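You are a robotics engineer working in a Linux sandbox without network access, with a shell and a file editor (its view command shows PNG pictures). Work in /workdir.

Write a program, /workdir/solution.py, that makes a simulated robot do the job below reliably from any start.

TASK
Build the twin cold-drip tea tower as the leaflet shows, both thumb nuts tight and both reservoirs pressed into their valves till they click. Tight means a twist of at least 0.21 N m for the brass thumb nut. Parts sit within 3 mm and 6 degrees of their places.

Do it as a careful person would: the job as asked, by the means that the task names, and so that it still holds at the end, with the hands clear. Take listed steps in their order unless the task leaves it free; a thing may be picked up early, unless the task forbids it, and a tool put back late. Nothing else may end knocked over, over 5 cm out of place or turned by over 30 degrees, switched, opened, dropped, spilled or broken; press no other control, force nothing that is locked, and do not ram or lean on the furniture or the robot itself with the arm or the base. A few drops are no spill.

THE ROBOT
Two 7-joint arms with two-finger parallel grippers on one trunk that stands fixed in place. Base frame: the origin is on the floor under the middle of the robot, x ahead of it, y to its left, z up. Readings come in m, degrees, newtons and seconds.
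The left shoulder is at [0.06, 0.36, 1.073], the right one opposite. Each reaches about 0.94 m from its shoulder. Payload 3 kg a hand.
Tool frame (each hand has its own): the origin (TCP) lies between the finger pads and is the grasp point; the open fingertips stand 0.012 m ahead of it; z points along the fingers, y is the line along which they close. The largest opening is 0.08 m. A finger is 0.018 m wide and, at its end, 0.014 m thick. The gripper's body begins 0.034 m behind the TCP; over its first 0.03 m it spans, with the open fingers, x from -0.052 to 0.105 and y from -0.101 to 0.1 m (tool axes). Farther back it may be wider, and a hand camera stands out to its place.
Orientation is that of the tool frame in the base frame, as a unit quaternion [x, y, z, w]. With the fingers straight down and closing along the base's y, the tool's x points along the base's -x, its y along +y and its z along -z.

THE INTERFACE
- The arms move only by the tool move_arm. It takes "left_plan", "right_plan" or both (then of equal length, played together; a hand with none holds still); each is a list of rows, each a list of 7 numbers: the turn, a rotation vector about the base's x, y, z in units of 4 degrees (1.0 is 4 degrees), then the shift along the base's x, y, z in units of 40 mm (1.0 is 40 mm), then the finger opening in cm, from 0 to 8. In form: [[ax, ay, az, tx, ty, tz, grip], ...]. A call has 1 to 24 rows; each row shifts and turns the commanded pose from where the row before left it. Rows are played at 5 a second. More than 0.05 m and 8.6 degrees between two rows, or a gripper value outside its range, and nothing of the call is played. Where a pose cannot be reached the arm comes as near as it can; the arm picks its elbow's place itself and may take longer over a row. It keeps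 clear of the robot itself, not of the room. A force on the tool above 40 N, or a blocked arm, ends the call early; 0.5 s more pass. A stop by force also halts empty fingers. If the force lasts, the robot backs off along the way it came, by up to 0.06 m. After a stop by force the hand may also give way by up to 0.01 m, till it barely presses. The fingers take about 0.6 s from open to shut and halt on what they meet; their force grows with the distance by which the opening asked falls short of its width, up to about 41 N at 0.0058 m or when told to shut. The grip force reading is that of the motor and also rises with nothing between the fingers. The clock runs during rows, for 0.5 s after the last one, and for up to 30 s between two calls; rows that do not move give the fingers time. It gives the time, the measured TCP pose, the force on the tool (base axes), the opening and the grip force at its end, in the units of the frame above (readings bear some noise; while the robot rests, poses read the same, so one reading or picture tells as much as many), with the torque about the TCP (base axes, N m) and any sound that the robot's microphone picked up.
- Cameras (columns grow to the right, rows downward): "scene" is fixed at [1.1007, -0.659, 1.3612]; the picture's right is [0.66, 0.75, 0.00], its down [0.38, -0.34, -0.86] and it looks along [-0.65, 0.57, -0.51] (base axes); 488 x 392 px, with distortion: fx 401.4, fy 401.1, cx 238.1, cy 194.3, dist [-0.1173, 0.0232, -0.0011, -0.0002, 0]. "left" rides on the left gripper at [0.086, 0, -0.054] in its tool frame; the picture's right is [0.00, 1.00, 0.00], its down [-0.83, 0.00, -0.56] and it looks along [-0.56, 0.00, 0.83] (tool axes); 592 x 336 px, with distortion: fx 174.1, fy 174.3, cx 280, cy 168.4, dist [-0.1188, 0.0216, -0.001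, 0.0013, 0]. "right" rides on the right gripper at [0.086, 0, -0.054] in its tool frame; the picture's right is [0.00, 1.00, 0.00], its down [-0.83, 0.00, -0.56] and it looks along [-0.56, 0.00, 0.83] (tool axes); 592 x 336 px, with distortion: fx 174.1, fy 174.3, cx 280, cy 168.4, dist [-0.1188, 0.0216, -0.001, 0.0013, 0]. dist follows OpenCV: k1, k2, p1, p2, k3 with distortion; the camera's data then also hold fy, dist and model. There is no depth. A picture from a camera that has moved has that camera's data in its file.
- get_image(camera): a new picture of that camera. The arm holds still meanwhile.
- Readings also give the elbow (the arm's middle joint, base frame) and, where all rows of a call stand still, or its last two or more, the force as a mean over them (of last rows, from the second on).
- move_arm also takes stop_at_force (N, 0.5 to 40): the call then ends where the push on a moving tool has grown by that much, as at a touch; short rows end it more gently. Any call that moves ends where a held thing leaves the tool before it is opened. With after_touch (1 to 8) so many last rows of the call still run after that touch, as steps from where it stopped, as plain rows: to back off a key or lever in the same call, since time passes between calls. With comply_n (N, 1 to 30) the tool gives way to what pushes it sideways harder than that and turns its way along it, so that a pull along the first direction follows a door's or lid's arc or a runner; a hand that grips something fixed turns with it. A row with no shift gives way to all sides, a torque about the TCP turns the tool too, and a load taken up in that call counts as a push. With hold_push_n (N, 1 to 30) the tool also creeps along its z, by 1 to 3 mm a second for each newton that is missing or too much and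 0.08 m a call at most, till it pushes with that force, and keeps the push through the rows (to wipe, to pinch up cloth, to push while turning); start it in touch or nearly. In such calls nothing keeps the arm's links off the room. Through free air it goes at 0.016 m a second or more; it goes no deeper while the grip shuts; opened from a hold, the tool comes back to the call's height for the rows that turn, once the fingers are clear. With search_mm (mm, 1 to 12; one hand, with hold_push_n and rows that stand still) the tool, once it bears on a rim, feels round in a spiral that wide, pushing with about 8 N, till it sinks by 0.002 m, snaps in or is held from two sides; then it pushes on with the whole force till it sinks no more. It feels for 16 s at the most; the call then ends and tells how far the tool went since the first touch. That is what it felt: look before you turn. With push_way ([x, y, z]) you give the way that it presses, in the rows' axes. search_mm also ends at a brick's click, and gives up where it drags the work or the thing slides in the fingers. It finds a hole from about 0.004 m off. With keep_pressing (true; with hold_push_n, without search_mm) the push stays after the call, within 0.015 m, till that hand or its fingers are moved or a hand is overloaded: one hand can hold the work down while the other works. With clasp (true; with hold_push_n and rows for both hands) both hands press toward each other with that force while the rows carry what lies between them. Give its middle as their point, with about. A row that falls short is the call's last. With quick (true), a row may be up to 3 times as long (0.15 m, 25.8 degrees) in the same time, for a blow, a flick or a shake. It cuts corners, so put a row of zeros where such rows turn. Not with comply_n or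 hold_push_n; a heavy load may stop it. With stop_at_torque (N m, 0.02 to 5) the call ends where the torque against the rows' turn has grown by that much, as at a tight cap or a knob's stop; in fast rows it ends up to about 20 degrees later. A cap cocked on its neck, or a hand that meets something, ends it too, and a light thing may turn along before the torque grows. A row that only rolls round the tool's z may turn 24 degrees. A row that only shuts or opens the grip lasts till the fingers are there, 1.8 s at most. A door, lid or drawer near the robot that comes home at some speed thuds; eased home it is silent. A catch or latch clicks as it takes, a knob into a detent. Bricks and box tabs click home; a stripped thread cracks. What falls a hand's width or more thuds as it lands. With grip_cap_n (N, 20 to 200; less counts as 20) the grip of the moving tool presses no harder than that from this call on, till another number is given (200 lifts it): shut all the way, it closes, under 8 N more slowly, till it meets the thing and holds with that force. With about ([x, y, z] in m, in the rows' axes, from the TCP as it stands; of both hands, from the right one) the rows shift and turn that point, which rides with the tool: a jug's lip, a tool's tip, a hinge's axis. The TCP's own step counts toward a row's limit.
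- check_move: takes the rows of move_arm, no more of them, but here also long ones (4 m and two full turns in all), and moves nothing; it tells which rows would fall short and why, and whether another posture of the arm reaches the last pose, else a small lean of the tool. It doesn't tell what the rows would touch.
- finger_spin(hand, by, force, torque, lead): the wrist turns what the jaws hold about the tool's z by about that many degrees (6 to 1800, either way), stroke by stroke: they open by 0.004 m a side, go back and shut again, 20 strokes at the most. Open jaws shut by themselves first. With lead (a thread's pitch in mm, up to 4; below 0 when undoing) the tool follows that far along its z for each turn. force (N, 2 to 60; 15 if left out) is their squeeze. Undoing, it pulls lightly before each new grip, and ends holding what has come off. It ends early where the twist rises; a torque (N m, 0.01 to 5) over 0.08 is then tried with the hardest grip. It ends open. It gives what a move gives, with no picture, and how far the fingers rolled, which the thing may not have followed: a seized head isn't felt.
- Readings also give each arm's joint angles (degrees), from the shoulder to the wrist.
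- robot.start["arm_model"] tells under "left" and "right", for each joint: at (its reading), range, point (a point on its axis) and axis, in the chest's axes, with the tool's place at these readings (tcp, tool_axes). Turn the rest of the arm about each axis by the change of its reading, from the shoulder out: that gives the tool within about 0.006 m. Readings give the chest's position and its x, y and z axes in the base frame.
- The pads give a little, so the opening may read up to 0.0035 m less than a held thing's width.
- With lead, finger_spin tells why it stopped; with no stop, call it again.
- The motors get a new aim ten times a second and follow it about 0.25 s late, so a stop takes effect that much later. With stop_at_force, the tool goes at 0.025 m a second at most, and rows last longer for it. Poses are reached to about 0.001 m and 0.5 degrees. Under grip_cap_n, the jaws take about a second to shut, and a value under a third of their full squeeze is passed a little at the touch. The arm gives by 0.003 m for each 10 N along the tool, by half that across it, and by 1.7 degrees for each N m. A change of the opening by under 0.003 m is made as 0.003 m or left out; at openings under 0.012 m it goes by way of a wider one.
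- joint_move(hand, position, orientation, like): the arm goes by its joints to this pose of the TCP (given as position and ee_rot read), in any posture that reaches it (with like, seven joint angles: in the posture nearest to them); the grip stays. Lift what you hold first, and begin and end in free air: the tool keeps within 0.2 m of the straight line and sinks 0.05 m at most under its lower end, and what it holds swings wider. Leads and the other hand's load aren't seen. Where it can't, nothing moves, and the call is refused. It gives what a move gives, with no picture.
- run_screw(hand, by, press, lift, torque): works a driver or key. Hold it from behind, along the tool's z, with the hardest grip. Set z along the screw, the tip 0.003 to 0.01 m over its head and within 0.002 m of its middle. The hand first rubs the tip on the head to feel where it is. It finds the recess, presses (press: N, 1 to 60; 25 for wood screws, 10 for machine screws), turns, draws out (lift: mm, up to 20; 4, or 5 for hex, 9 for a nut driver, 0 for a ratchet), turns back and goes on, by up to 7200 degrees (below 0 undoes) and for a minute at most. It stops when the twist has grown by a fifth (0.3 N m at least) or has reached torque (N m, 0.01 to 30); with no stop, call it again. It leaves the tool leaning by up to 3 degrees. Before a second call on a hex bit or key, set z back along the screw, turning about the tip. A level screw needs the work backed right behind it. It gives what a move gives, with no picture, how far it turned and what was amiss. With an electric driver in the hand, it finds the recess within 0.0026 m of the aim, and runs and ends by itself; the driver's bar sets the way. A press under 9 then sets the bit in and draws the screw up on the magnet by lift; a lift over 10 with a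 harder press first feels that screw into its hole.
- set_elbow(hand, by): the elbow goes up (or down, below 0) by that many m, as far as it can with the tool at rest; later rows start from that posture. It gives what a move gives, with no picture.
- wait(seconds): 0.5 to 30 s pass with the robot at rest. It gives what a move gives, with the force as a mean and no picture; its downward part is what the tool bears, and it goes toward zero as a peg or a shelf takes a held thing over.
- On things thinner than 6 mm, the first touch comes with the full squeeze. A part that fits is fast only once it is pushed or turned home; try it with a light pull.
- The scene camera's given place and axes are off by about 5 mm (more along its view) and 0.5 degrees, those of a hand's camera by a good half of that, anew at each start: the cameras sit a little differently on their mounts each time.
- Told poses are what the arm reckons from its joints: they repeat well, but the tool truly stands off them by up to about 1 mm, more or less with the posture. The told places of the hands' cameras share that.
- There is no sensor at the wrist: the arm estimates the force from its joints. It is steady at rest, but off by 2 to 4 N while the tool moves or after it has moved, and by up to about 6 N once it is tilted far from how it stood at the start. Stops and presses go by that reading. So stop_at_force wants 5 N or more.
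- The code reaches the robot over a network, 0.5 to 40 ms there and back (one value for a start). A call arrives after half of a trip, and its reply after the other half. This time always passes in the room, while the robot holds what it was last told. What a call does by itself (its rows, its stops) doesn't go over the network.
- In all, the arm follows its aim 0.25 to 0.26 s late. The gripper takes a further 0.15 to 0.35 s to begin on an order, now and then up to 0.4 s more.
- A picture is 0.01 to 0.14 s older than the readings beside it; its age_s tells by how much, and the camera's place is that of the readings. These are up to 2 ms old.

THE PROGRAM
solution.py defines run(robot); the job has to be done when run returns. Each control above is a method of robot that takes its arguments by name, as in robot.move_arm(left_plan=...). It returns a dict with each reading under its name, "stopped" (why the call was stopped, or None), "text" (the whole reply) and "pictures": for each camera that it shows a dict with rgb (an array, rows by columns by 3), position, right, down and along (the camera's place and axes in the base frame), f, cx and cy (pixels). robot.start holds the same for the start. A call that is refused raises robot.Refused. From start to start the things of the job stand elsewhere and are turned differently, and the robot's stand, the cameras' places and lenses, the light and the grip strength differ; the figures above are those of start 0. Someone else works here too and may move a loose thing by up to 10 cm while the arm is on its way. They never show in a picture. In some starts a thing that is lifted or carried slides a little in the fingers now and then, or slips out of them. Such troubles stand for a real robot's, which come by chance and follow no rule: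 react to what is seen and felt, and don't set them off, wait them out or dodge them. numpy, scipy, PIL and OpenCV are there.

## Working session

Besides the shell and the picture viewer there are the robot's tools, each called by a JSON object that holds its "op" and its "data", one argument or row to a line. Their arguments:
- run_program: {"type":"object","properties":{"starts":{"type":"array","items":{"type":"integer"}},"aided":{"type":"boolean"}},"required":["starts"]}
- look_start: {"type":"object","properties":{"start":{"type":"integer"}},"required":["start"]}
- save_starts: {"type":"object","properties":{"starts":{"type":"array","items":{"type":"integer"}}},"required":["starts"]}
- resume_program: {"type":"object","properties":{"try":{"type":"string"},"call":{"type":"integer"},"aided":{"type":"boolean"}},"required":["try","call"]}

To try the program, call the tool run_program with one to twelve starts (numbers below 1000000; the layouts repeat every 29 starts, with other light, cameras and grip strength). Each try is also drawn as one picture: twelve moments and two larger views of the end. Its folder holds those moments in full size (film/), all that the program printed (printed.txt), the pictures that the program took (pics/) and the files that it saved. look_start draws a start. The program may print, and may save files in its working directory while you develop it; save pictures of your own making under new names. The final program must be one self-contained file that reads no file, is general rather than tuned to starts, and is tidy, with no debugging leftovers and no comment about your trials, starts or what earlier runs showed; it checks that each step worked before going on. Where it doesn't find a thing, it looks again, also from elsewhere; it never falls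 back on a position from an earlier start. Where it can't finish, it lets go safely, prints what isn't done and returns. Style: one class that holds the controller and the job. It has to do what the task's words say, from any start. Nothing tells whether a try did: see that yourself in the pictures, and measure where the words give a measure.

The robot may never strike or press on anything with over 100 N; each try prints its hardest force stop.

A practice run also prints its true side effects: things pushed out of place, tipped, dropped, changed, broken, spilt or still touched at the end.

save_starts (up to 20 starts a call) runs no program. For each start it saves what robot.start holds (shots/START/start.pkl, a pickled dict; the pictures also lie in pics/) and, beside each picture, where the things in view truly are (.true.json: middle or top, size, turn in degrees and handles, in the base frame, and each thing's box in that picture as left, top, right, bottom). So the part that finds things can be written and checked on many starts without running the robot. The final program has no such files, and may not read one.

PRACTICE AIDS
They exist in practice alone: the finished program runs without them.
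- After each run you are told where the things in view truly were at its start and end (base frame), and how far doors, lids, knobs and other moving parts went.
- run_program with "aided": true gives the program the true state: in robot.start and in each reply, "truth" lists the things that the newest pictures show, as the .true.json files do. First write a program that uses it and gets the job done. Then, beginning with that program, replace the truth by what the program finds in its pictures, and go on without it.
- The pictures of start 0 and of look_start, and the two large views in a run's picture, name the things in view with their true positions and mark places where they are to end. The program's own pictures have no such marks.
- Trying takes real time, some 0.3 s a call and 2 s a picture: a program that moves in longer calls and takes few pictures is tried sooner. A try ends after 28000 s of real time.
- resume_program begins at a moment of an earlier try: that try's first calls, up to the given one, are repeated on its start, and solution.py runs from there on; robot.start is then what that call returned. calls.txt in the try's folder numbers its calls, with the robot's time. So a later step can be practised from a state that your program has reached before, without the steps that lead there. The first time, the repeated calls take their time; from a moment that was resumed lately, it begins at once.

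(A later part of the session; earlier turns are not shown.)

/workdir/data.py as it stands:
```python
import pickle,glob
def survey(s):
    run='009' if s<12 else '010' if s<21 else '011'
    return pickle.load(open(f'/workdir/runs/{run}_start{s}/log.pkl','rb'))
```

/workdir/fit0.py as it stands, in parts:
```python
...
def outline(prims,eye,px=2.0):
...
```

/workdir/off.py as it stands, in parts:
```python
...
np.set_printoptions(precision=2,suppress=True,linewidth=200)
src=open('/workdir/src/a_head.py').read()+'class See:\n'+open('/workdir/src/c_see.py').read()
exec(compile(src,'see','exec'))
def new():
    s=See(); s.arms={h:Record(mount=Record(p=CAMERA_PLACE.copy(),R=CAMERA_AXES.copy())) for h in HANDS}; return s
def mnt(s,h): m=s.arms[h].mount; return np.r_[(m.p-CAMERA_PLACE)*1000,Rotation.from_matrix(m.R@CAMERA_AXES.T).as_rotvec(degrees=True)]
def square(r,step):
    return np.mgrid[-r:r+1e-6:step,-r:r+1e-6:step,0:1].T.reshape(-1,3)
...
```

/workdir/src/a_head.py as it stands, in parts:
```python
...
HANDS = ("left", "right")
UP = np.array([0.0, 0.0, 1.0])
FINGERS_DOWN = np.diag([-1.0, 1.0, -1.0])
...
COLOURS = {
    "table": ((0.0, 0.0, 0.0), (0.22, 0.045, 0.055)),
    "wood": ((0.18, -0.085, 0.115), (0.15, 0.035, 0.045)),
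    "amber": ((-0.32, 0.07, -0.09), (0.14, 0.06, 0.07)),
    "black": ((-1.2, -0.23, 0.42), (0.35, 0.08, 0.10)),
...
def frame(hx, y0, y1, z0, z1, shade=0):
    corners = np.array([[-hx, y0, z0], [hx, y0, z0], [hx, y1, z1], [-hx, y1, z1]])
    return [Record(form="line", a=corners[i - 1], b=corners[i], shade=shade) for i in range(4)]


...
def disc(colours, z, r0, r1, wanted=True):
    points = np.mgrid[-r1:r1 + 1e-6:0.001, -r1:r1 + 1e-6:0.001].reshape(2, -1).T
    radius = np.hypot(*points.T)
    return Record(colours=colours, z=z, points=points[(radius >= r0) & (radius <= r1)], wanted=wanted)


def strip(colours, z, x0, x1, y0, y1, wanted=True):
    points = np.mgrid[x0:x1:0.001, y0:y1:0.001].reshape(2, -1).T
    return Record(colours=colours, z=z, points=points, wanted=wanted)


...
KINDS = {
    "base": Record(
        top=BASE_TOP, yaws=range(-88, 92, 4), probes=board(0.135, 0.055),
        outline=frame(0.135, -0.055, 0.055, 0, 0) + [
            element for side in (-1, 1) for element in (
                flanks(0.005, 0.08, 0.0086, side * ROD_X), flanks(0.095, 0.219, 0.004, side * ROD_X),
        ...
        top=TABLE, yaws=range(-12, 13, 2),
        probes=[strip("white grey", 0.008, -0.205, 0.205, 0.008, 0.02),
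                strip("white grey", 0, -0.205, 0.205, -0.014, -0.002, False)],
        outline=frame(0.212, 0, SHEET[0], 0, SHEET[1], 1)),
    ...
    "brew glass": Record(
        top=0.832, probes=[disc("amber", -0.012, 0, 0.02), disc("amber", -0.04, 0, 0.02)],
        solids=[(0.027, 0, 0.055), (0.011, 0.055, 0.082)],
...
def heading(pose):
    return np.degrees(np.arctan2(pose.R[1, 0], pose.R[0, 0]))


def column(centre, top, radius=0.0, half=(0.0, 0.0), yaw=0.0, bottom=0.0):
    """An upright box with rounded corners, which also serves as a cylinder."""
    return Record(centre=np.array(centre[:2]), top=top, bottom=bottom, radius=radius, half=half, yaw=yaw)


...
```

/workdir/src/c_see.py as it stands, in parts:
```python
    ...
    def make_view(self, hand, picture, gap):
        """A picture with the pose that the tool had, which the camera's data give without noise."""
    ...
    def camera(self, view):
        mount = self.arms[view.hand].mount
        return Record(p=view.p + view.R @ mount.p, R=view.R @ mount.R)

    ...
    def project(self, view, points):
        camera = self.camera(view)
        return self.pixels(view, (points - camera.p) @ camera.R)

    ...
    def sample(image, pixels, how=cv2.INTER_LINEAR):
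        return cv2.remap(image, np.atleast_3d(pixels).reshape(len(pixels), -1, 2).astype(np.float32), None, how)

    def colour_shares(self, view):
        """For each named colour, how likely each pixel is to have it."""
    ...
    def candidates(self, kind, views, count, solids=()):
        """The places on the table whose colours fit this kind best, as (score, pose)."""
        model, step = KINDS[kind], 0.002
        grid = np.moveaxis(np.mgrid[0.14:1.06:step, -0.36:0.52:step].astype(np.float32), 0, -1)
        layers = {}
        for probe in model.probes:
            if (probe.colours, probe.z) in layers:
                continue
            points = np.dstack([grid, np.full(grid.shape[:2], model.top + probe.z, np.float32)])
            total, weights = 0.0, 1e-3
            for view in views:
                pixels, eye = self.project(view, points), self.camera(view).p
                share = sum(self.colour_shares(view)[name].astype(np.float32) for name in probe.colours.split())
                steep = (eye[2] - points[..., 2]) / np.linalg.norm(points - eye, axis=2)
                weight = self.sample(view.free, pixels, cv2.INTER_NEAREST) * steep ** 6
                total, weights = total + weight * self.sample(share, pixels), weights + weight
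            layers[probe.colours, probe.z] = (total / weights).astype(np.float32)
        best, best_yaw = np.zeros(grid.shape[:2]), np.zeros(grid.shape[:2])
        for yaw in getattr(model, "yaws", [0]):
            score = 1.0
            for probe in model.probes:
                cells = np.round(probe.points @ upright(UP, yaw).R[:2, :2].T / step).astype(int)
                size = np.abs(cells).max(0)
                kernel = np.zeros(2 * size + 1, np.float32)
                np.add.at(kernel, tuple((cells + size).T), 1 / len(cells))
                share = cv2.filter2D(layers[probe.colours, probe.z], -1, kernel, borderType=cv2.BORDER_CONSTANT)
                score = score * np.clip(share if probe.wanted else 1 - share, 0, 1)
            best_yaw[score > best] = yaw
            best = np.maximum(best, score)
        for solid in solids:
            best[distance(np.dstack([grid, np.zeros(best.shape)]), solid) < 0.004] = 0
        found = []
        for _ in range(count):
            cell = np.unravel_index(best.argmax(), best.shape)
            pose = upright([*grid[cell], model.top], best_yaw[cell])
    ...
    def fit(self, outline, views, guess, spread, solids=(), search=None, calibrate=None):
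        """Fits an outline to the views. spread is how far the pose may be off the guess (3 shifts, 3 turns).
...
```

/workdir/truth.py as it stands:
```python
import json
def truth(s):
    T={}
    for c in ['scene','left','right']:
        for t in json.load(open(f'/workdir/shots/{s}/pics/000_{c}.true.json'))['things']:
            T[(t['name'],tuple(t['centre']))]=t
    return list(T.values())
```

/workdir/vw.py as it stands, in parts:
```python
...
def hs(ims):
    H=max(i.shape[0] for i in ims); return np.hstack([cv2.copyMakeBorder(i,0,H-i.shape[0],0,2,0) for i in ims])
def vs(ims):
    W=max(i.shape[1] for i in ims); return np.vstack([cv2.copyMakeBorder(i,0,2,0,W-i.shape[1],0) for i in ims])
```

```bash
cd /workdir; python - <<'E'
import re
p='src/a_head.py';s=open(p).read()
s=s.replace('''        probes=[strip("white grey", 0.008, -0.205, 0.205, 0.008, 0.02),
                strip("white grey", 0, -0.205, 0.205, -0.014, -0.002, False)],''','''        probes=[strip("white grey", 0, -0.205, 0.205, 0.001, 0.007),
                strip("white grey", 0, -0.205, 0.205, -0.01, -0.002, False)] + [
                    strip("white grey", 0.05, x - 0.006, x + 0.006, 0.02, 0.036, abs(x) < 0.212)
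                    for x in (-0.222, -0.204, 0.204, 0.222)],''')
s=s.replace('''probes=[disc("amber", -0.012, 0, 0.02), disc("amber", -0.04, 0, 0.02)],''','''probes=[disc("amber", -0.012, 0, 0.02), disc("amber", -0.04, 0, 0.02),
                           disc("amber", -0.012, 0.036, 0.044, False)],''')
s=s.replace("outline=frame(0.135, -0.055, 0.055, 0, 0) + [","outline=frame(0.135, -0.055, 0.055, 0, 0, 1) + [")
open(p,'w').write(s)
p='src/c_see.py';s=open(p).read()
s=s.replace("np.mgrid[0.14:1.06:step, -0.36:0.52:step]","np.mgrid[0.16:1.02:step, -0.34:0.48:step]")
open(p,'w').write(s)
E
cat > t_det.py <<'E'
from off import *
from data import *
from truth import truth
from vw import hs,vs
names={'beaker':'glass beaker','shelf':'tower shelf','brew glass':'amber brew glass','filter':'white filter','spacer':'brass spacer','nut':'brass thumb nut','valve':'black drip valve','reservoir':'blue reservoir','lid':'wooden lid','base':'tower base'}
OUT={}
for st in map(int,sys.argv[1:]):
    t0=time.time();s=new();L=survey(st);V=[s.make_view(l['cam'],l['pic'],0.08) for l in L if l['tag'] in('sur','cal')]
    S=V[:sum(l['tag']=='sur' for l in L)]
    T=truth(st)
    def err(k,p):
        d=[np.linalg.norm(p.p[:2]-t['centre'][:2]) for t in T if t['name']==names.get(k)]
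        return min(d)*1000 if d else -1
    c=s.candidates('base',S,1)[0]
    B={}
    for h in HANDS:
        W=[v for v in V if v.hand==h]
        b=s.fit(KINDS['base'].outline[:4],W,c[1],[.02,.02,.0005,.05,.05,5],search=square(.012,.002),calibrate=[.002]*3+[.2]*3)
        B[h]=b=s.fit(KINDS['base'].outline,W,b,[.02,.02,.0007,.1,.1,5],calibrate=[.003]*3+[.35]*3)
    s.arms['left'].mount.p+=FINGERS_DOWN@((B['right'].p-B['left'].p)*[1,1,0])
    print(st,'base %.2f q%.2f %.2f e%.1f'%(c[0],B['left'].quality,b.quality,err('base',b)),mnt(s,'left'),mnt(s,'right'))
    sol=[column(b.p,1,0,(.135,.055),heading(b))];OUT[st]={'base':[b]}
    line=''
    for k in KINDS:
        if k=='base':continue
        out=[]
        for sc,p in s.candidates(k,S,1 if k=='leaflet' else 6,sol):
            near=sorted(V,key=lambda v:np.linalg.norm(s.camera(v).p-p.p-v.R[:,0]*0.08))
            near=[v for v in near if s.sample(v.free,s.project(v,p.p[None]),0)[0,0]][:4]
            if k=='leaflet': f=s.fit(KINDS[k].outline,V,p,[.05,.01,.001,.5,.1,3],search=square(.01,.002)*[2,1,1])
            elif k=='shelf': f=s.fit(KINDS[k].outline,near,p,[.01,.01,.01,.1,.1,3],search=np.vstack([square(.008,.002)-UP*z for z in(0,.012)]))
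            else: f=s.fit(KINDS[k].outline,near,p,[.01,.01,.001,.1,.1,.1],search=square(.008,.001))
            out.append((sc,f))
        out.sort(key=lambda o:-o[0]*o[1].quality**2)
        OUT[st][k]=[o[1] for o in out[:2]]
        if k=='leaflet':
            f=out[0][1];sol.append(column(f.p+f.R[:,1]*0.2,1,0,(.3,.2),heading(f)));line+=' leaf q%.2f %s %.0f'%(f.quality,np.round(f.p*1000),heading(f))
        else:
            e=[err(k,o[1]) for o in out[:2]]
            line+=' %s %d/%d q%d/%d%s'%(k[:4],*[100*o[0]*o[1].quality**2 for o in out[1:3]],100*min(o[1].quality for o in out[:2]),100*max(o[1].quality for o in out[2:]),' BAD%d'%max(e) if (min(e) if k=='nut' and 0 else max(e))>4 and k!='nut' else '')
    print('   ',line,flush=True)
    pickle.dump(OUT[st],open(f'v/det{st}.pkl','wb'))
E
(python t_det.py $(seq 0 2 28) > v/o1.txt 2>&1 &) ; OMP_NUM_THREADS=1 python t_det.py $(seq 1 2 28) > v/o2.txt 2>&1; sleep 20; cat v/o1.txt v/o2.txt | grep -v base; grep -h base v/o1.txt v/o2.txt | cut -c1-120 | head -40
```

```text
     leaf q0.64 [553. 300. 739.] -2 beak 28/1 q55/31 shel 47/1 q99/22 brew 1/1 q20/21 BAD337 filt 45/1 q76/24 spac 16/1 q78/39 nut 62/2 q82/30 valv 48/4 q89/27 rese 11/3 q55/28 lid 30/0 q81/32
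     leaf q0.66 [459. 311. 742.] 0 beak 9/1 q41/29 shel 43/1 q94/22 brew 1/1 q28/27 BAD314 filt 50/3 q78/39 spac 50/1 q82/40 nut 56/3 q84/38 valv 45/5 q84/31 rese 19/2 q59/32 lid 32/0 q69/29
     leaf q0.68 [484. 319. 743.] 0 beak 8/7 q48/58 shel 35/0 q98/17 BAD5 brew 1/1 q21/25 BAD372 filt 55/2 q81/29 spac 55/1 q89/50 BAD4 nut 28/4 q86/41 valv 47/6 q93/35 BAD5 rese 18/2 q61/29 lid 34/0 q66/33 BAD6
     leaf q0.83 [456. 316. 744.] -1 beak 17/0 q56/27 shel 40/0 q98/13 brew 0/0 q19/17 BAD327 filt 47/2 q78/25 spac 48/4 q86/87 nut 48/3 q87/35 valv 51/3 q90/25 rese 22/1 q53/30 lid 41/0 q82/26
     leaf q0.87 [481. 316. 743.] -1 beak 2/0 q27/18 BAD10 shel 47/1 q99/22 BAD7 brew 1/0 q18/21 BAD371 filt 47/3 q80/25 BAD7 spac 18/3 q90/89 BAD7 nut 60/3 q87/36 valv 41/4 q85/27 BAD7 rese 12/1 q52/24 lid 41/0 q72/26 BAD7
     leaf q0.74 [591. 421. 741.] 0 beak 30/2 q62/27 shel 70/1 q99/21 brew 3/2 q28/30 BAD356 filt 59/2 q84/31 spac 52/5 q77/39 nut 38/2 q81/25 valv 32/1 q86/20 rese 30/1 q67/28 lid 26/0 q73/31
     leaf q0.72 [526. 318. 743.] -2 beak 44/1 q74/19 shel 48/1 q96/22 brew 7/1 q56/21 filt 65/1 q91/24 spac 34/1 q75/48 nut 34/3 q86/34 valv 44/1 q91/14 rese 35/1 q66/21 lid 36/0 q79/25
     leaf q0.61 [469. 307. 742.] 2 beak 21/1 q67/23 shel 49/1 q99/21 brew 0/0 q19/22 BAD350 filt 66/2 q88/24 spac 58/0 q90/40 nut 72/4 q90/39 valv 47/3 q88/28 rese 21/1 q52/29 lid 31/0 q69/29
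     leaf q0.88 [589. 318. 743.] 0 beak 13/0 q56/21 shel 53/0 q96/19 brew 4/0 q55/19 filt 62/1 q83/21 spac 51/5 q78/91 nut 51/0 q76/10 valv 51/1 q95/16 rese 41/2 q71/24 lid 30/0 q75/23
     leaf q0.72 [549. 357. 742.] 1 beak 7/1 q41/23 BAD5 shel 48/1 q98/22 brew 7/0 q56/14 filt 64/1 q86/25 spac 41/1 q83/38 nut 63/1 q88/25 valv 32/1 q88/20 rese 22/1 q62/22 lid 38/0 q77/28
     leaf q0.75 [459. 315. 742.] -0 beak 19/12 q65/74 shel 51/0 q99/17 brew 3/0 q44/21 filt 64/0 q88/21 spac 47/0 q91/33 nut 62/0 q83/15 valv 47/0 q86/12 rese 41/0 q68/18 lid 31/0 q78/26
     leaf q0.79 [477. 310. 742.] -0 beak 2/0 q31/27 BAD5 shel 51/0 q97/19 brew 1/1 q23/24 BAD398 filt 59/4 q83/27 spac 27/0 q83/36 nut 58/3 q80/36 valv 45/1 q83/20 rese 16/3 q44/31 lid 33/0 q78/29
     leaf q0.76 [489. 321. 743.] -1 beak 14/0 q53/20 shel 30/0 q96/18 brew 6/1 q48/20 filt 56/0 q83/21 spac 50/0 q90/28 nut 64/1 q84/26 valv 43/0 q86/14 rese 13/0 q55/20 lid 46/0 q82/24
     leaf q0.75 [597. 353. 743.] 0 beak 25/1 q61/26 shel 41/0 q98/14 brew 0/0 q21/11 BAD191 filt 61/0 q83/18 spac 53/1 q83/37 nut 47/2 q82/29 valv 32/1 q86/18 rese 24/2 q68/32 lid 25/0 q71/28
     leaf q0.79 [464. 276. 743.] -0 beak 13/0 q52/27 shel 57/1 q96/28 brew 4/1 q51/20 filt 58/1 q82/27 spac 45/0 q84/33 nut 59/1 q82/22 valv 45/0 q85/13 rese 24/0 q55/17 lid 28/0 q81/27
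     leaf q0.82 [498. 314. 743.] -2 beak 30/1 q69/32 shel 46/0 q99/15 brew 2/1 q21/26 BAD372 filt 54/0 q81/21 spac 47/1 q83/44 nut 43/5 q83/41 valv 53/6 q92/34 rese 21/3 q50/36 lid 49/0 q80/32
     leaf q0.77 [592. 325. 744.] 0 beak 11/1 q54/31 BAD4 shel 49/1 q97/23 BAD5 brew 0/0 q15/14 BAD377 filt 60/1 q81/25 BAD5 spac 49/2 q78/53 BAD5 nut 39/0 q74/9 valv 37/1 q82/15 BAD5 rese 26/0 q56/19 lid 22/0 q76/24 BAD5
     leaf q0.93 [564. 305. 743.] 4 beak 20/1 q53/31 BAD5 shel 57/1 q99/22 brew 7/0 q56/23 filt 65/2 q90/32 BAD4 spac 55/1 q86/35 BAD4 nut 61/3 q84/40 valv 38/3 q87/25 BAD4 rese 24/2 q69/29 lid 37/0 q78/31 BAD4
     leaf q0.89 [521. 322. 744.] -1 beak 17/1 q44/23 BAD7 shel 63/0 q98/12 BAD6 brew 0/0 q16/12 BAD303 filt 52/1 q81/24 BAD6 spac 53/0 q87/36 BAD6 nut 61/2 q86/27 valv 46/3 q90/24 BAD6 rese 12/1 q53/25 lid 31/0 q78/32 BAD5
     leaf q0.86 [504. 326. 743.] -0 beak 25/0 q54/23 shel 48/1 q99/22 brew 0/0 q17/17 BAD378 filt 56/1 q81/26 spac 42/0 q85/34 nut 49/2 q79/27 valv 45/3 q87/26 rese 11/2 q46/25 lid 23/0 q71/21
     leaf q0.78 [613. 308. 741.] 1 beak 22/0 q54/16 shel 44/0 q99/12 brew 0/0 q12/14 BAD456 filt 59/1 q82/22 spac 27/1 q69/41 nut 65/1 q86/24 valv 38/1 q81/16 rese 18/1 q48/24 lid 30/0 q77/26
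     leaf q0.75 [456. 324. 744.] -0 beak 26/13 q56/66 shel 40/2 q97/30 brew 1/1 q20/24 BAD332 filt 68/1 q90/29 spac 35/0 q89/37 nut 62/2 q86/28 valv 50/1 q88/18 rese 26/1 q59/21 lid 47/0 q80/20
     leaf q0.82 [472. 311. 743.] 5 beak 21/0 q56/21 shel 59/0 q97/13 brew 1/0 q17/20 BAD376 filt 62/2 q85/26 spac 49/1 q80/36 nut 60/2 q80/32 valv 47/2 q88/20 rese 23/1 q54/23 lid 34/0 q78/29
     leaf q0.71 [532. 300. 742.] 1 beak 23/1 q54/24 shel 52/1 q99/22 brew 3/1 q48/24 filt 55/1 q81/23 spac 46/0 q87/35 nut 52/3 q80/36 valv 50/2 q88/21 rese 22/1 q53/24 lid 29/0 q84/29
     leaf q0.75 [570. 317. 742.] 0 beak 27/1 q56/22 shel 50/0 q98/18 brew 1/1 q17/20 BAD422 filt 54/2 q83/30 spac 32/0 q77/41 nut 55/1 q78/30 valv 49/2 q88/21 rese 24/1 q53/26 lid 27/0 q79/27
     leaf q0.83 [532. 318. 744.] 2 beak 23/0 q60/22 shel 39/0 q96/17 brew 0/0 q17/21 BAD351 filt 60/1 q90/25 spac 57/3 q92/92 nut 49/2 q87/33 valv 49/1 q89/14 rese 18/1 q47/25 lid 40/0 q81/28
     leaf q0.73 [543. 312. 742.] 2 beak 12/0 q63/23 shel 48/1 q99/25 brew 6/1 q59/20 filt 62/2 q87/26 spac 65/0 q94/37 nut 73/1 q92/26 valv 54/0 q90/12 rese 27/1 q64/23 lid 37/0 q79/31
     leaf q0.73 [485. 368. 743.] 0 beak 9/0 q57/29 shel 51/0 q95/19 brew 1/1 q18/21 BAD367 filt 56/0 q86/23 spac 36/1 q85/34 nut 47/0 q88/11 valv 40/1 q81/20 rese 21/2 q65/27 lid 32/0 q76/22
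     leaf q0.75 [500. 314. 742.] -1 beak 26/1 q66/27 shel 36/0 q98/18 brew 1/0 q19/24 BAD376 filt 56/2 q85/35 spac 55/3 q96/96 nut 65/2 q88/28 valv 46/1 q87/19 rese 28/1 q61/26 lid 48/0 q82/32
0 base 0.65 q0.85 0.85 e2.7 [-2.92 -5.29  1.54  0.15  0.31 -0.5 ] [-0.01  0.02 -0.26 -0.02  0.14 -0.03]
2 base 0.72 q0.79 0.86 e1.5 [ 2.94 -1.06  0.09  0.1  -0.18 -0.21] [-0.03 -0.03  0.24 -0.03  0.18 -0.4 ]
4 base 0.71 q0.87 0.88 e4.5 [ 2.99  2.73 -0.72 -0.3  -0.17 -0.3 ] [-0.04 -0.08  3.55 -0.48  0.09 -0.28]
6 base 0.67 q0.79 0.88 e1.6 [ 1.04 -2.99  1.83 -0.2  -0.19 -0.25] [-0.02 -0.02  1.03 -0.09 -0.1  -0.37]
8 base 0.67 q0.85 0.86 e7.4 [ 3.18 -0.95  0.48 -0.32 -0.29  0.03] [-0.01 -0.03  0.26 -0.2  -0.   -0.11]
10 base 0.64 q0.88 0.85 e1.1 [ 0.37  2.29 -1.94  0.18  0.02  0.13] [ 0.02 -0.03 -3.27 -0.05 -0.2  -0.16]
12 base 0.72 q0.86 0.87 e0.8 [-2.97  2.94 -0.52 -0.18  0.1  -0.13] [-2.88  1.31  4.44 -0.09 -0.05 -0.29]
14 base 0.74 q0.88 0.89 e1.2 [ 6.17  0.7  -5.39 -0.02 -0.18 -0.2 ] [-1.78 -2.41 -0.47  0.01 -0.02 -0.23]
16 base 0.64 q0.81 0.88 e1.6 [-1.66 -0.41  1.88 -0.33 -0.02  0.09] [-0.23  1.42  3.98 -0.02 -0.13  0.23]
18 base 0.63 q0.85 0.85 e1.5 [-1.84 -1.7  -0.15  0.   -0.09 -0.03] [-4.36 -3.07  2.71 -0.04 -0.33 -0.41]
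20 base 0.73 q0.82 0.85 e1.2 [ 1.88  0.86 -3.85 -0.04 -0.14 -0.14] [ 1.74  0.77 -4.18 -0.23 -0.22 -0.31]
22 base 0.67 q0.85 0.81 e1.7 [ 4.91 -0.83 -2.71 -0.03 -0.14  0.  ] [-2.69 -1.77 -0.35 -0.25 -0.06  0.04]
24 base 0.74 q0.87 0.83 e1.6 [ 2.05  2.47 -2.    0.1  -0.07  0.08] [ 1.9  -0.25  1.82 -0.01 -0.56 -0.21]
26 base 0.64 q0.79 0.86 e2.1 [-2.67  2.9  -0.14 -0.06 -0.2  -0.02] [ 0.62  1.38  5.84 -0.12 -0.16  0.29]
28 base 0.76 q0.79 0.85 e1.1 [-1.76 -0.56 -0.66 -0.02 -0.01 -0.22] [-2.5  -0.41 -3.4  -0.22 -0.35 -0.16]
1 base 0.67 q0.85 0.89 e2.9 [-0.99  5.11  2.64 -0.23 -0.35  0.11] [-0.   -0.07 -0.3  -0.21  0.06 -0.14]
3 base 0.56 q0.79 0.81 e5.0 [-7.03  4.46  2.15 -0.05 -0.21 -0.22] [ 0.05 -0.02 -2.42  0.07 -0.31  0.07]
5 base 0.69 q0.81 0.86 e3.5 [-1.83 -4.35  0.92 -0.22 -0.38  0.02] [ 0.07 -0.05 -4.2  -0.32 -0.38  0.23]
7 base 0.71 q0.84 0.83 e6.3 [-6.13  1.33  0.94 -0.05 -0.06  0.06] [ 0.06 -0.07 -7.95 -0.31 -0.14  0.12]
9 base 0.61 q0.82 0.78 e2.6 [-6.7  -4.66  0.61  0.04 -0.19 -0.01] [ 0.04 -0.05 -7.01 -0.49  0.03  0.01]
11 base 0.69 q0.85 0.82 e0.9 [ 2.41  0.71 -1.7   0.01  0.08 -0.24] [-0.03  0.01 -0.5   0.08  0.09 -0.15]
13 base 0.67 q0.83 0.87 e0.6 [-1.47  0.67 -2.06  0.13  0.13 -0.03] [ 1.26  2.64 -2.16 -0.25 -0.11 -0.07]
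15 base 0.70 q0.88 0.84 e1.6 [-1.76 -1.83  3.04 -0.02 -0.16 -0.1 ] [-1.94  1.85  5.2  -0.08  0.02 -0.07]
17 base 0.77 q0.83 0.82 e0.8 [ 1.75 -1.11  0.82 -0.07 -0.07 -0.31] [ 2.39  0.11  0.99 -0.14 -0.36 -0.05]
19 base 0.69 q0.87 0.82 e1.2 [-0.65 -0.46 -1.79 -0.09  0.09 -0.09] [-0.31 -3.49  1.38 -0.13 -0.04 -0.3 ]
21 base 0.59 q0.82 0.86 e0.8 [-2.86  3.42 -0.1  -0.44 -0.38 -0.04] [ 0.47  0.3   1.53  0.25  0.2  -0.16]
23 base 0.73 q0.85 0.87 e2.0 [ 2.61  2.45 -4.67  0.   -0.36 -0.16] [ 2.61 -0.2  -5.21 -0.1  -0.06  0.2 ]
25 base 0.60 q0.82 0.85 e1.4 [-0.18  0.82 -3.26 -0.02 -0.04 -0.35] [ 3.51  0.43 -3.09 -0.31  0.18  0.33]
27 base 0.69 q0.89 0.86 e1.4 [ 0.7   0.26  0.   -0.32 -0.32 -0.03] [ 2.61  2.44 -3.42  0.34 -0.19 -0.25]
```

```bash
cd /workdir; cat > t_c2.py <<'E'
from off import *
from data import *
from truth import truth
from vw import hs,vs
from t_col import feat
rows=[]
for st in (14,22,26):
    s=new();L=[l for l in survey(st) if l['tag']=='sur'];r=[]
    for i in (2,5,6):
        v=s.make_view(L[i]['cam'],L[i]['pic'],.08);sh=s.colour_shares(v)
        c=s.project(v,np.array([[0.6,0.0,0.8]]))[0].astype(int);sl=np.s_[max(c[1]-70,0):c[1]+70,c[0]-75:c[0]+75]
        col=dict(table=(40,80,120),wood=(150,220,240),amber=(0,0,255),black=(60,0,60),grey=(128,128,128),white=(255,255,255),glass=(0,255,0),gold=(0,255,255),bronze=(255,0,255),blue=(255,0,0))
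        m=sum(sh[k][...,None].astype(float)*col[k] for k in col).astype(np.uint8)
        r+=[v.image[...,::-1].astype(np.uint8)[sl],m[sl]]
    rows.append(hs(r))
cv2.imwrite('v/a.png',cv2.resize(vs(rows),None,fx=2,fy=2,interpolation=cv2.INTER_NEAREST))
E
python t_c2.py
```

```text
(no output)
```

View /workdir/v/a.png

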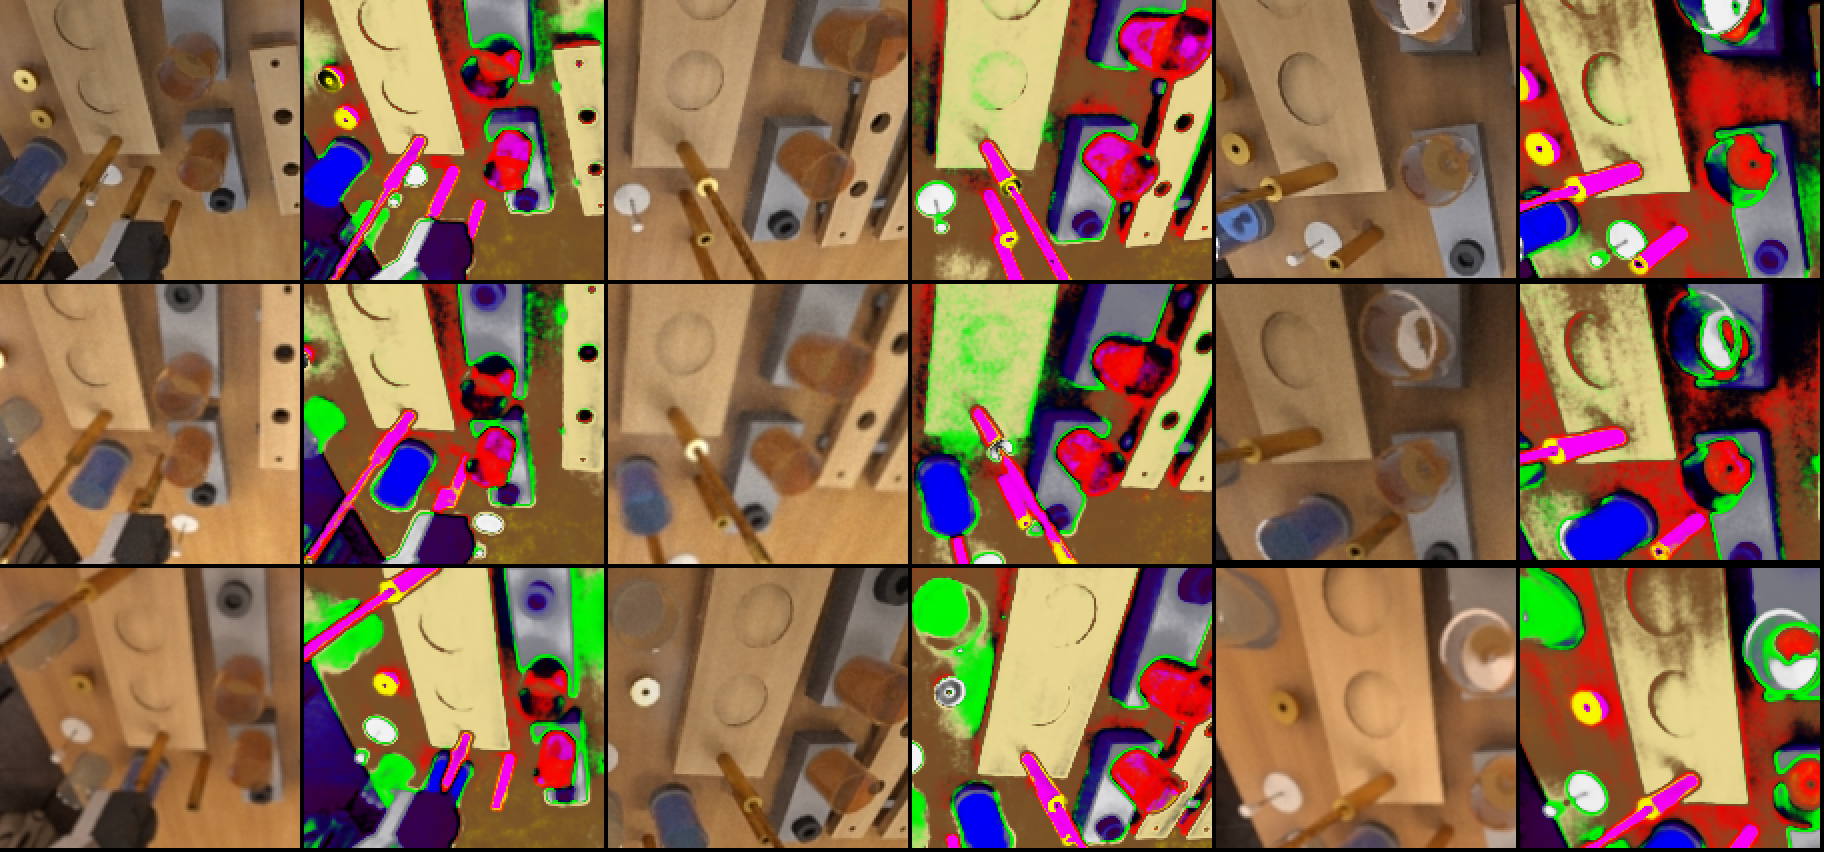

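```bash
cd /workdir; python - <<'E'
p='src/a_head.py';s=open(p).read()
s=s.replace('''probes=[disc("amber", -0.012, 0, 0.02), disc("amber", -0.04, 0, 0.02),
                           disc("amber", -0.012, 0.036, 0.044, False)],''','''probes=[disc("amber bronze", -0.012, 0, 0.02), disc("amber bronze", -0.04, 0, 0.02),
                           disc("grey", -0.055, 0.024, 0.04)],''')
s=s.replace('"amber": ((-0.32, 0.07, -0.09), (0.14, 0.06, 0.07))','"amber": ((-0.36, 0.09, -0.1), (0.16, 0.06, 0.09))')
s=s.replace('"table": ((0.0, 0.0, 0.0), (0.22, 0.045, 0.055))','"table": ((-0.08, 0.01, 0.0), (0.26, 0.045, 0.055))')
open(p,'w').write(s)
p='src/c_see.py';s=open(p).read()
s=s.replace("steep ** 6","steep ** 3").replace("1 - share, 0, 1)","1 - share, 0.02, 1)")
open(p,'w').write(s)
s=open('t_det.py').read()
s=s.replace("(.3,.2)","(1,.2)").replace("for k in KINDS:\n        if k=='base':continue","for k in KINDS:\n        if k=='base':continue")
s=s.replace("if k=='leaflet' else 6,sol)","if k=='leaflet' else 6,sol)").replace("o[1]) for o in out[:2]]\n            line","o[1])-err('base',b) for o in out[:2]]\n            line")
s=s.replace("        OUT[st][k]=[o[1] for o in out[:2]]","""        if k!='leaflet':
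            for i in range(len(out)-1,0,-1):
                if any(np.linalg.norm(out[i][1].p-o[1].p)<0.015 for o in out[:i]): del out[i]
        OUT[st][k]=[o[1] for o in out[:2]]""")
s=s.replace("    print(st,'base %.2f q%.2f %.2f e%.1f'%(c[0],B['left'].quality,b.quality,err('base',b)),mnt(s,'left'),mnt(s,'right'))\n","")
s=s.replace("print('   ',line","print(st,line").replace("line+=' leaf q%.2f %s %.0f'%(f.quality,np.round(f.p*1000),heading(f))","pass")
open('t_det.py','w').write(s)
E
export OMP_NUM_THREADS=1; python t_det.py $(seq 0 2 28) > v/o1.txt 2>&1 & python t_det.py $(seq 1 2 28) > v/o2.txt 2>&1; wait; cat v/o1.txt v/o2.txt | sort -n
```

```text
0  beak 26/1 q55/32 shel 48/1 q99/23 brew 2/0 q60/28 filt 43/1 q76/24 spac 23/1 q89/41 nut 58/2 q83/31 valv 48/4 q90/27 rese 15/1 q54/27 lid 30/0 q81/32
1  beak 22/1 q68/28 shel 47/1 q99/25 brew 3/0 q63/28 filt 51/0 q81/21 spac 44/0 q83/35 nut 40/4 q83/41 valv 51/6 q92/34 rese 20/3 q50/33 lid 50/0 q80/33
2  beak 8/0 q54/27 shel 46/1 q94/22 brew 2/0 q48/36 filt 48/3 q78/40 spac 46/1 q82/38 nut 46/3 q83/38 valv 43/6 q84/34 rese 22/2 q59/31 lid 33/0 q69/29
3  beak 13/1 q54/31 shel 51/1 q97/23 brew 2/0 q43/22 filt 58/1 q81/23 spac 47/1 q78/35 nut 34/1 q75/21 valv 35/1 q82/15 rese 28/0 q58/17 lid 22/0 q76/24
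4  beak 6/0 q48/23 shel 40/0 q98/16 brew 3/0 q64/35 filt 52/2 q80/29 spac 56/1 q89/50 nut 30/4 q86/41 valv 48/6 q94/35 rese 22/2 q61/30 lid 32/0 q66/32
5  beak 15/0 q53/25 shel 58/1 q99/24 brew 3/0 q55/28 filt 63/2 q90/32 spac 54/1 q86/35 nut 55/3 q84/40 valv 36/3 q87/25 rese 29/3 q68/31 lid 37/0 q78/31
6  beak 15/0 q56/28 shel 42/0 q98/13 brew 2/0 q51/22 filt 47/1 q78/25 spac 48/0 q86/37 nut 47/3 q87/35 valv 51/3 q90/25 rese 23/1 q55/31 lid 42/0 q82/29
7  beak 16/0 q44/23 shel 61/0 q98/13 brew 2/0 q60/25 filt 51/1 q81/24 spac 52/0 q86/41 nut 54/2 q86/30 valv 45/3 q90/24 rese 16/1 q53/25 lid 32/0 q78/29
8  beak 2/0 q27/21 shel 47/1 q99/22 brew 3/0 q62/24 filt 46/3 q80/25 spac 27/0 q89/42 nut 47/3 q87/36 valv 40/4 q84/27 rese 15/1 q51/24 lid 40/0 q72/25
9  beak 24/0 q54/15 shel 51/1 q99/22 brew 2/0 q50/24 filt 56/1 q81/26 spac 46/0 q85/28 nut 39/0 q79/24 valv 43/1 q87/18 rese 13/2 q46/25 lid 23/0 q71/25
10  beak 28/1 q62/26 shel 68/1 q99/21 brew 2/0 q61/31 filt 59/2 q84/34 spac 50/4 q77/39 nut 39/2 q81/30 valv 32/1 q88/18 rese 30/1 q67/32 lid 29/0 q73/31
11  beak 19/0 q54/16 shel 47/0 q99/14 brew 4/0 q53/21 filt 60/1 q83/24 spac 29/0 q70/29 nut 60/1 q86/25 valv 38/1 q82/16 rese 18/1 q47/20 lid 29/0 q76/25
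12  beak 39/1 q74/19 shel 49/1 q96/22 brew 4/0 q55/26 filt 60/1 q92/24 spac 28/0 q75/38 nut 37/3 q86/34 valv 44/0 q91/14 rese 36/1 q65/21 lid 37/0 q79/27
13  beak 24/0 q56/15 shel 41/2 q97/30 brew 2/0 q53/29 filt 65/1 q90/25 spac 36/0 q89/37 nut 51/1 q86/28 valv 48/1 q88/18 rese 28/1 q59/22 lid 47/0 q80/28
14  beak 20/1 q65/27 shel 51/1 q99/20 brew 3/0 q56/25 filt 65/1 q88/32 spac 55/0 q90/32 nut 66/4 q90/39 valv 47/1 q88/18 rese 23/2 q54/29 lid 32/0 q69/26
15  beak 19/0 q57/27 shel 57/0 q97/13 brew 3/0 q55/25 filt 63/2 q86/27 spac 48/0 q81/31 nut 56/2 q80/33 valv 44/2 q87/20 rese 24/1 q54/23 lid 33/0 q79/31
16  beak 10/0 q56/18 shel 52/0 q96/19 brew 3/0 q56/21 filt 60/0 q83/17 spac 47/0 q78/38 nut 45/1 q76/21 valv 47/1 q95/16 rese 42/2 q71/24 lid 31/0 q75/23
17  beak 22/1 q54/26 shel 56/1 q99/22 brew 2/0 q45/29 filt 55/1 q81/25 spac 43/1 q87/31 nut 47/2 q80/31 valv 48/2 q88/21 rese 23/1 q53/28 lid 30/0 q84/29
18  beak 2/0 q23/24 BAD11 shel 51/0 q98/14 brew 3/0 q56/25 filt 64/0 q86/23 spac 32/1 q83/38 nut 56/3 q88/36 valv 33/1 q88/20 rese 24/1 q62/23 lid 37/0 q77/23
19  beak 25/1 q56/22 shel 52/1 q98/27 brew 3/0 q58/31 filt 52/2 q83/30 spac 27/1 q77/41 nut 50/2 q78/32 valv 46/1 q88/16 rese 24/2 q54/25 lid 28/0 q79/24
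20  beak 20/0 q65/15 shel 54/0 q99/17 brew 2/0 q44/21 filt 61/0 q88/20 spac 51/0 q91/37 nut 56/1 q83/26 valv 46/0 q86/10 rese 41/0 q68/16 lid 32/0 q78/23
21  beak 23/0 q60/15 shel 41/1 q96/26 brew 2/0 q51/25 filt 60/1 q90/24 spac 58/0 q92/33 nut 49/2 q87/32 valv 49/1 q89/14 rese 21/2 q50/26 lid 38/0 q80/24
22  beak 2/0 q32/26 BAD4 shel 54/0 q97/18 brew 1/0 q46/29 filt 58/3 q83/27 spac 32/0 q85/33 nut 54/3 q80/36 valv 43/1 q83/20 rese 16/3 q44/31 lid 32/0 q77/29
23  beak 14/0 q63/17 shel 49/1 q99/25 brew 3/0 q60/29 filt 63/1 q87/28 spac 62/0 q94/30 nut 67/1 q92/30 valv 53/0 q90/11 rese 29/1 q64/23 lid 37/0 q79/32
24  beak 11/0 q48/12 shel 37/0 q96/12 brew 3/0 q48/24 filt 54/0 q82/21 spac 52/0 q90/27 nut 58/1 q84/26 valv 44/0 q87/14 rese 12/1 q46/23 lid 46/0 q82/24
25  beak 9/0 q57/26 shel 51/0 q96/19 brew 1/0 q50/23 filt 55/0 q86/23 spac 34/1 q85/34 nut 47/2 q88/35 valv 39/1 q83/20 rese 24/2 q65/27 lid 33/0 q76/29
26  beak 22/1 q61/21 shel 45/0 q98/16 brew 2/0 q48/26 filt 60/0 q83/18 spac 48/0 q83/29 nut 36/2 q82/29 valv 34/1 q86/18 rese 28/1 q68/25 lid 25/0 q71/26
27  beak 23/0 q66/27 shel 39/0 q98/18 brew 4/0 q62/25 filt 54/2 q85/36 spac 54/1 q96/40 nut 56/3 q88/38 valv 43/1 q88/19 rese 31/1 q62/26 lid 48/0 q82/25
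28  beak 13/0 q52/17 shel 55/1 q96/28 brew 3/0 q51/33 filt 57/1 q82/27 spac 42/0 q84/26 nut 53/1 q81/25 valv 43/0 q85/13 rese 24/0 q55/22 lid 29/0 q81/23
```

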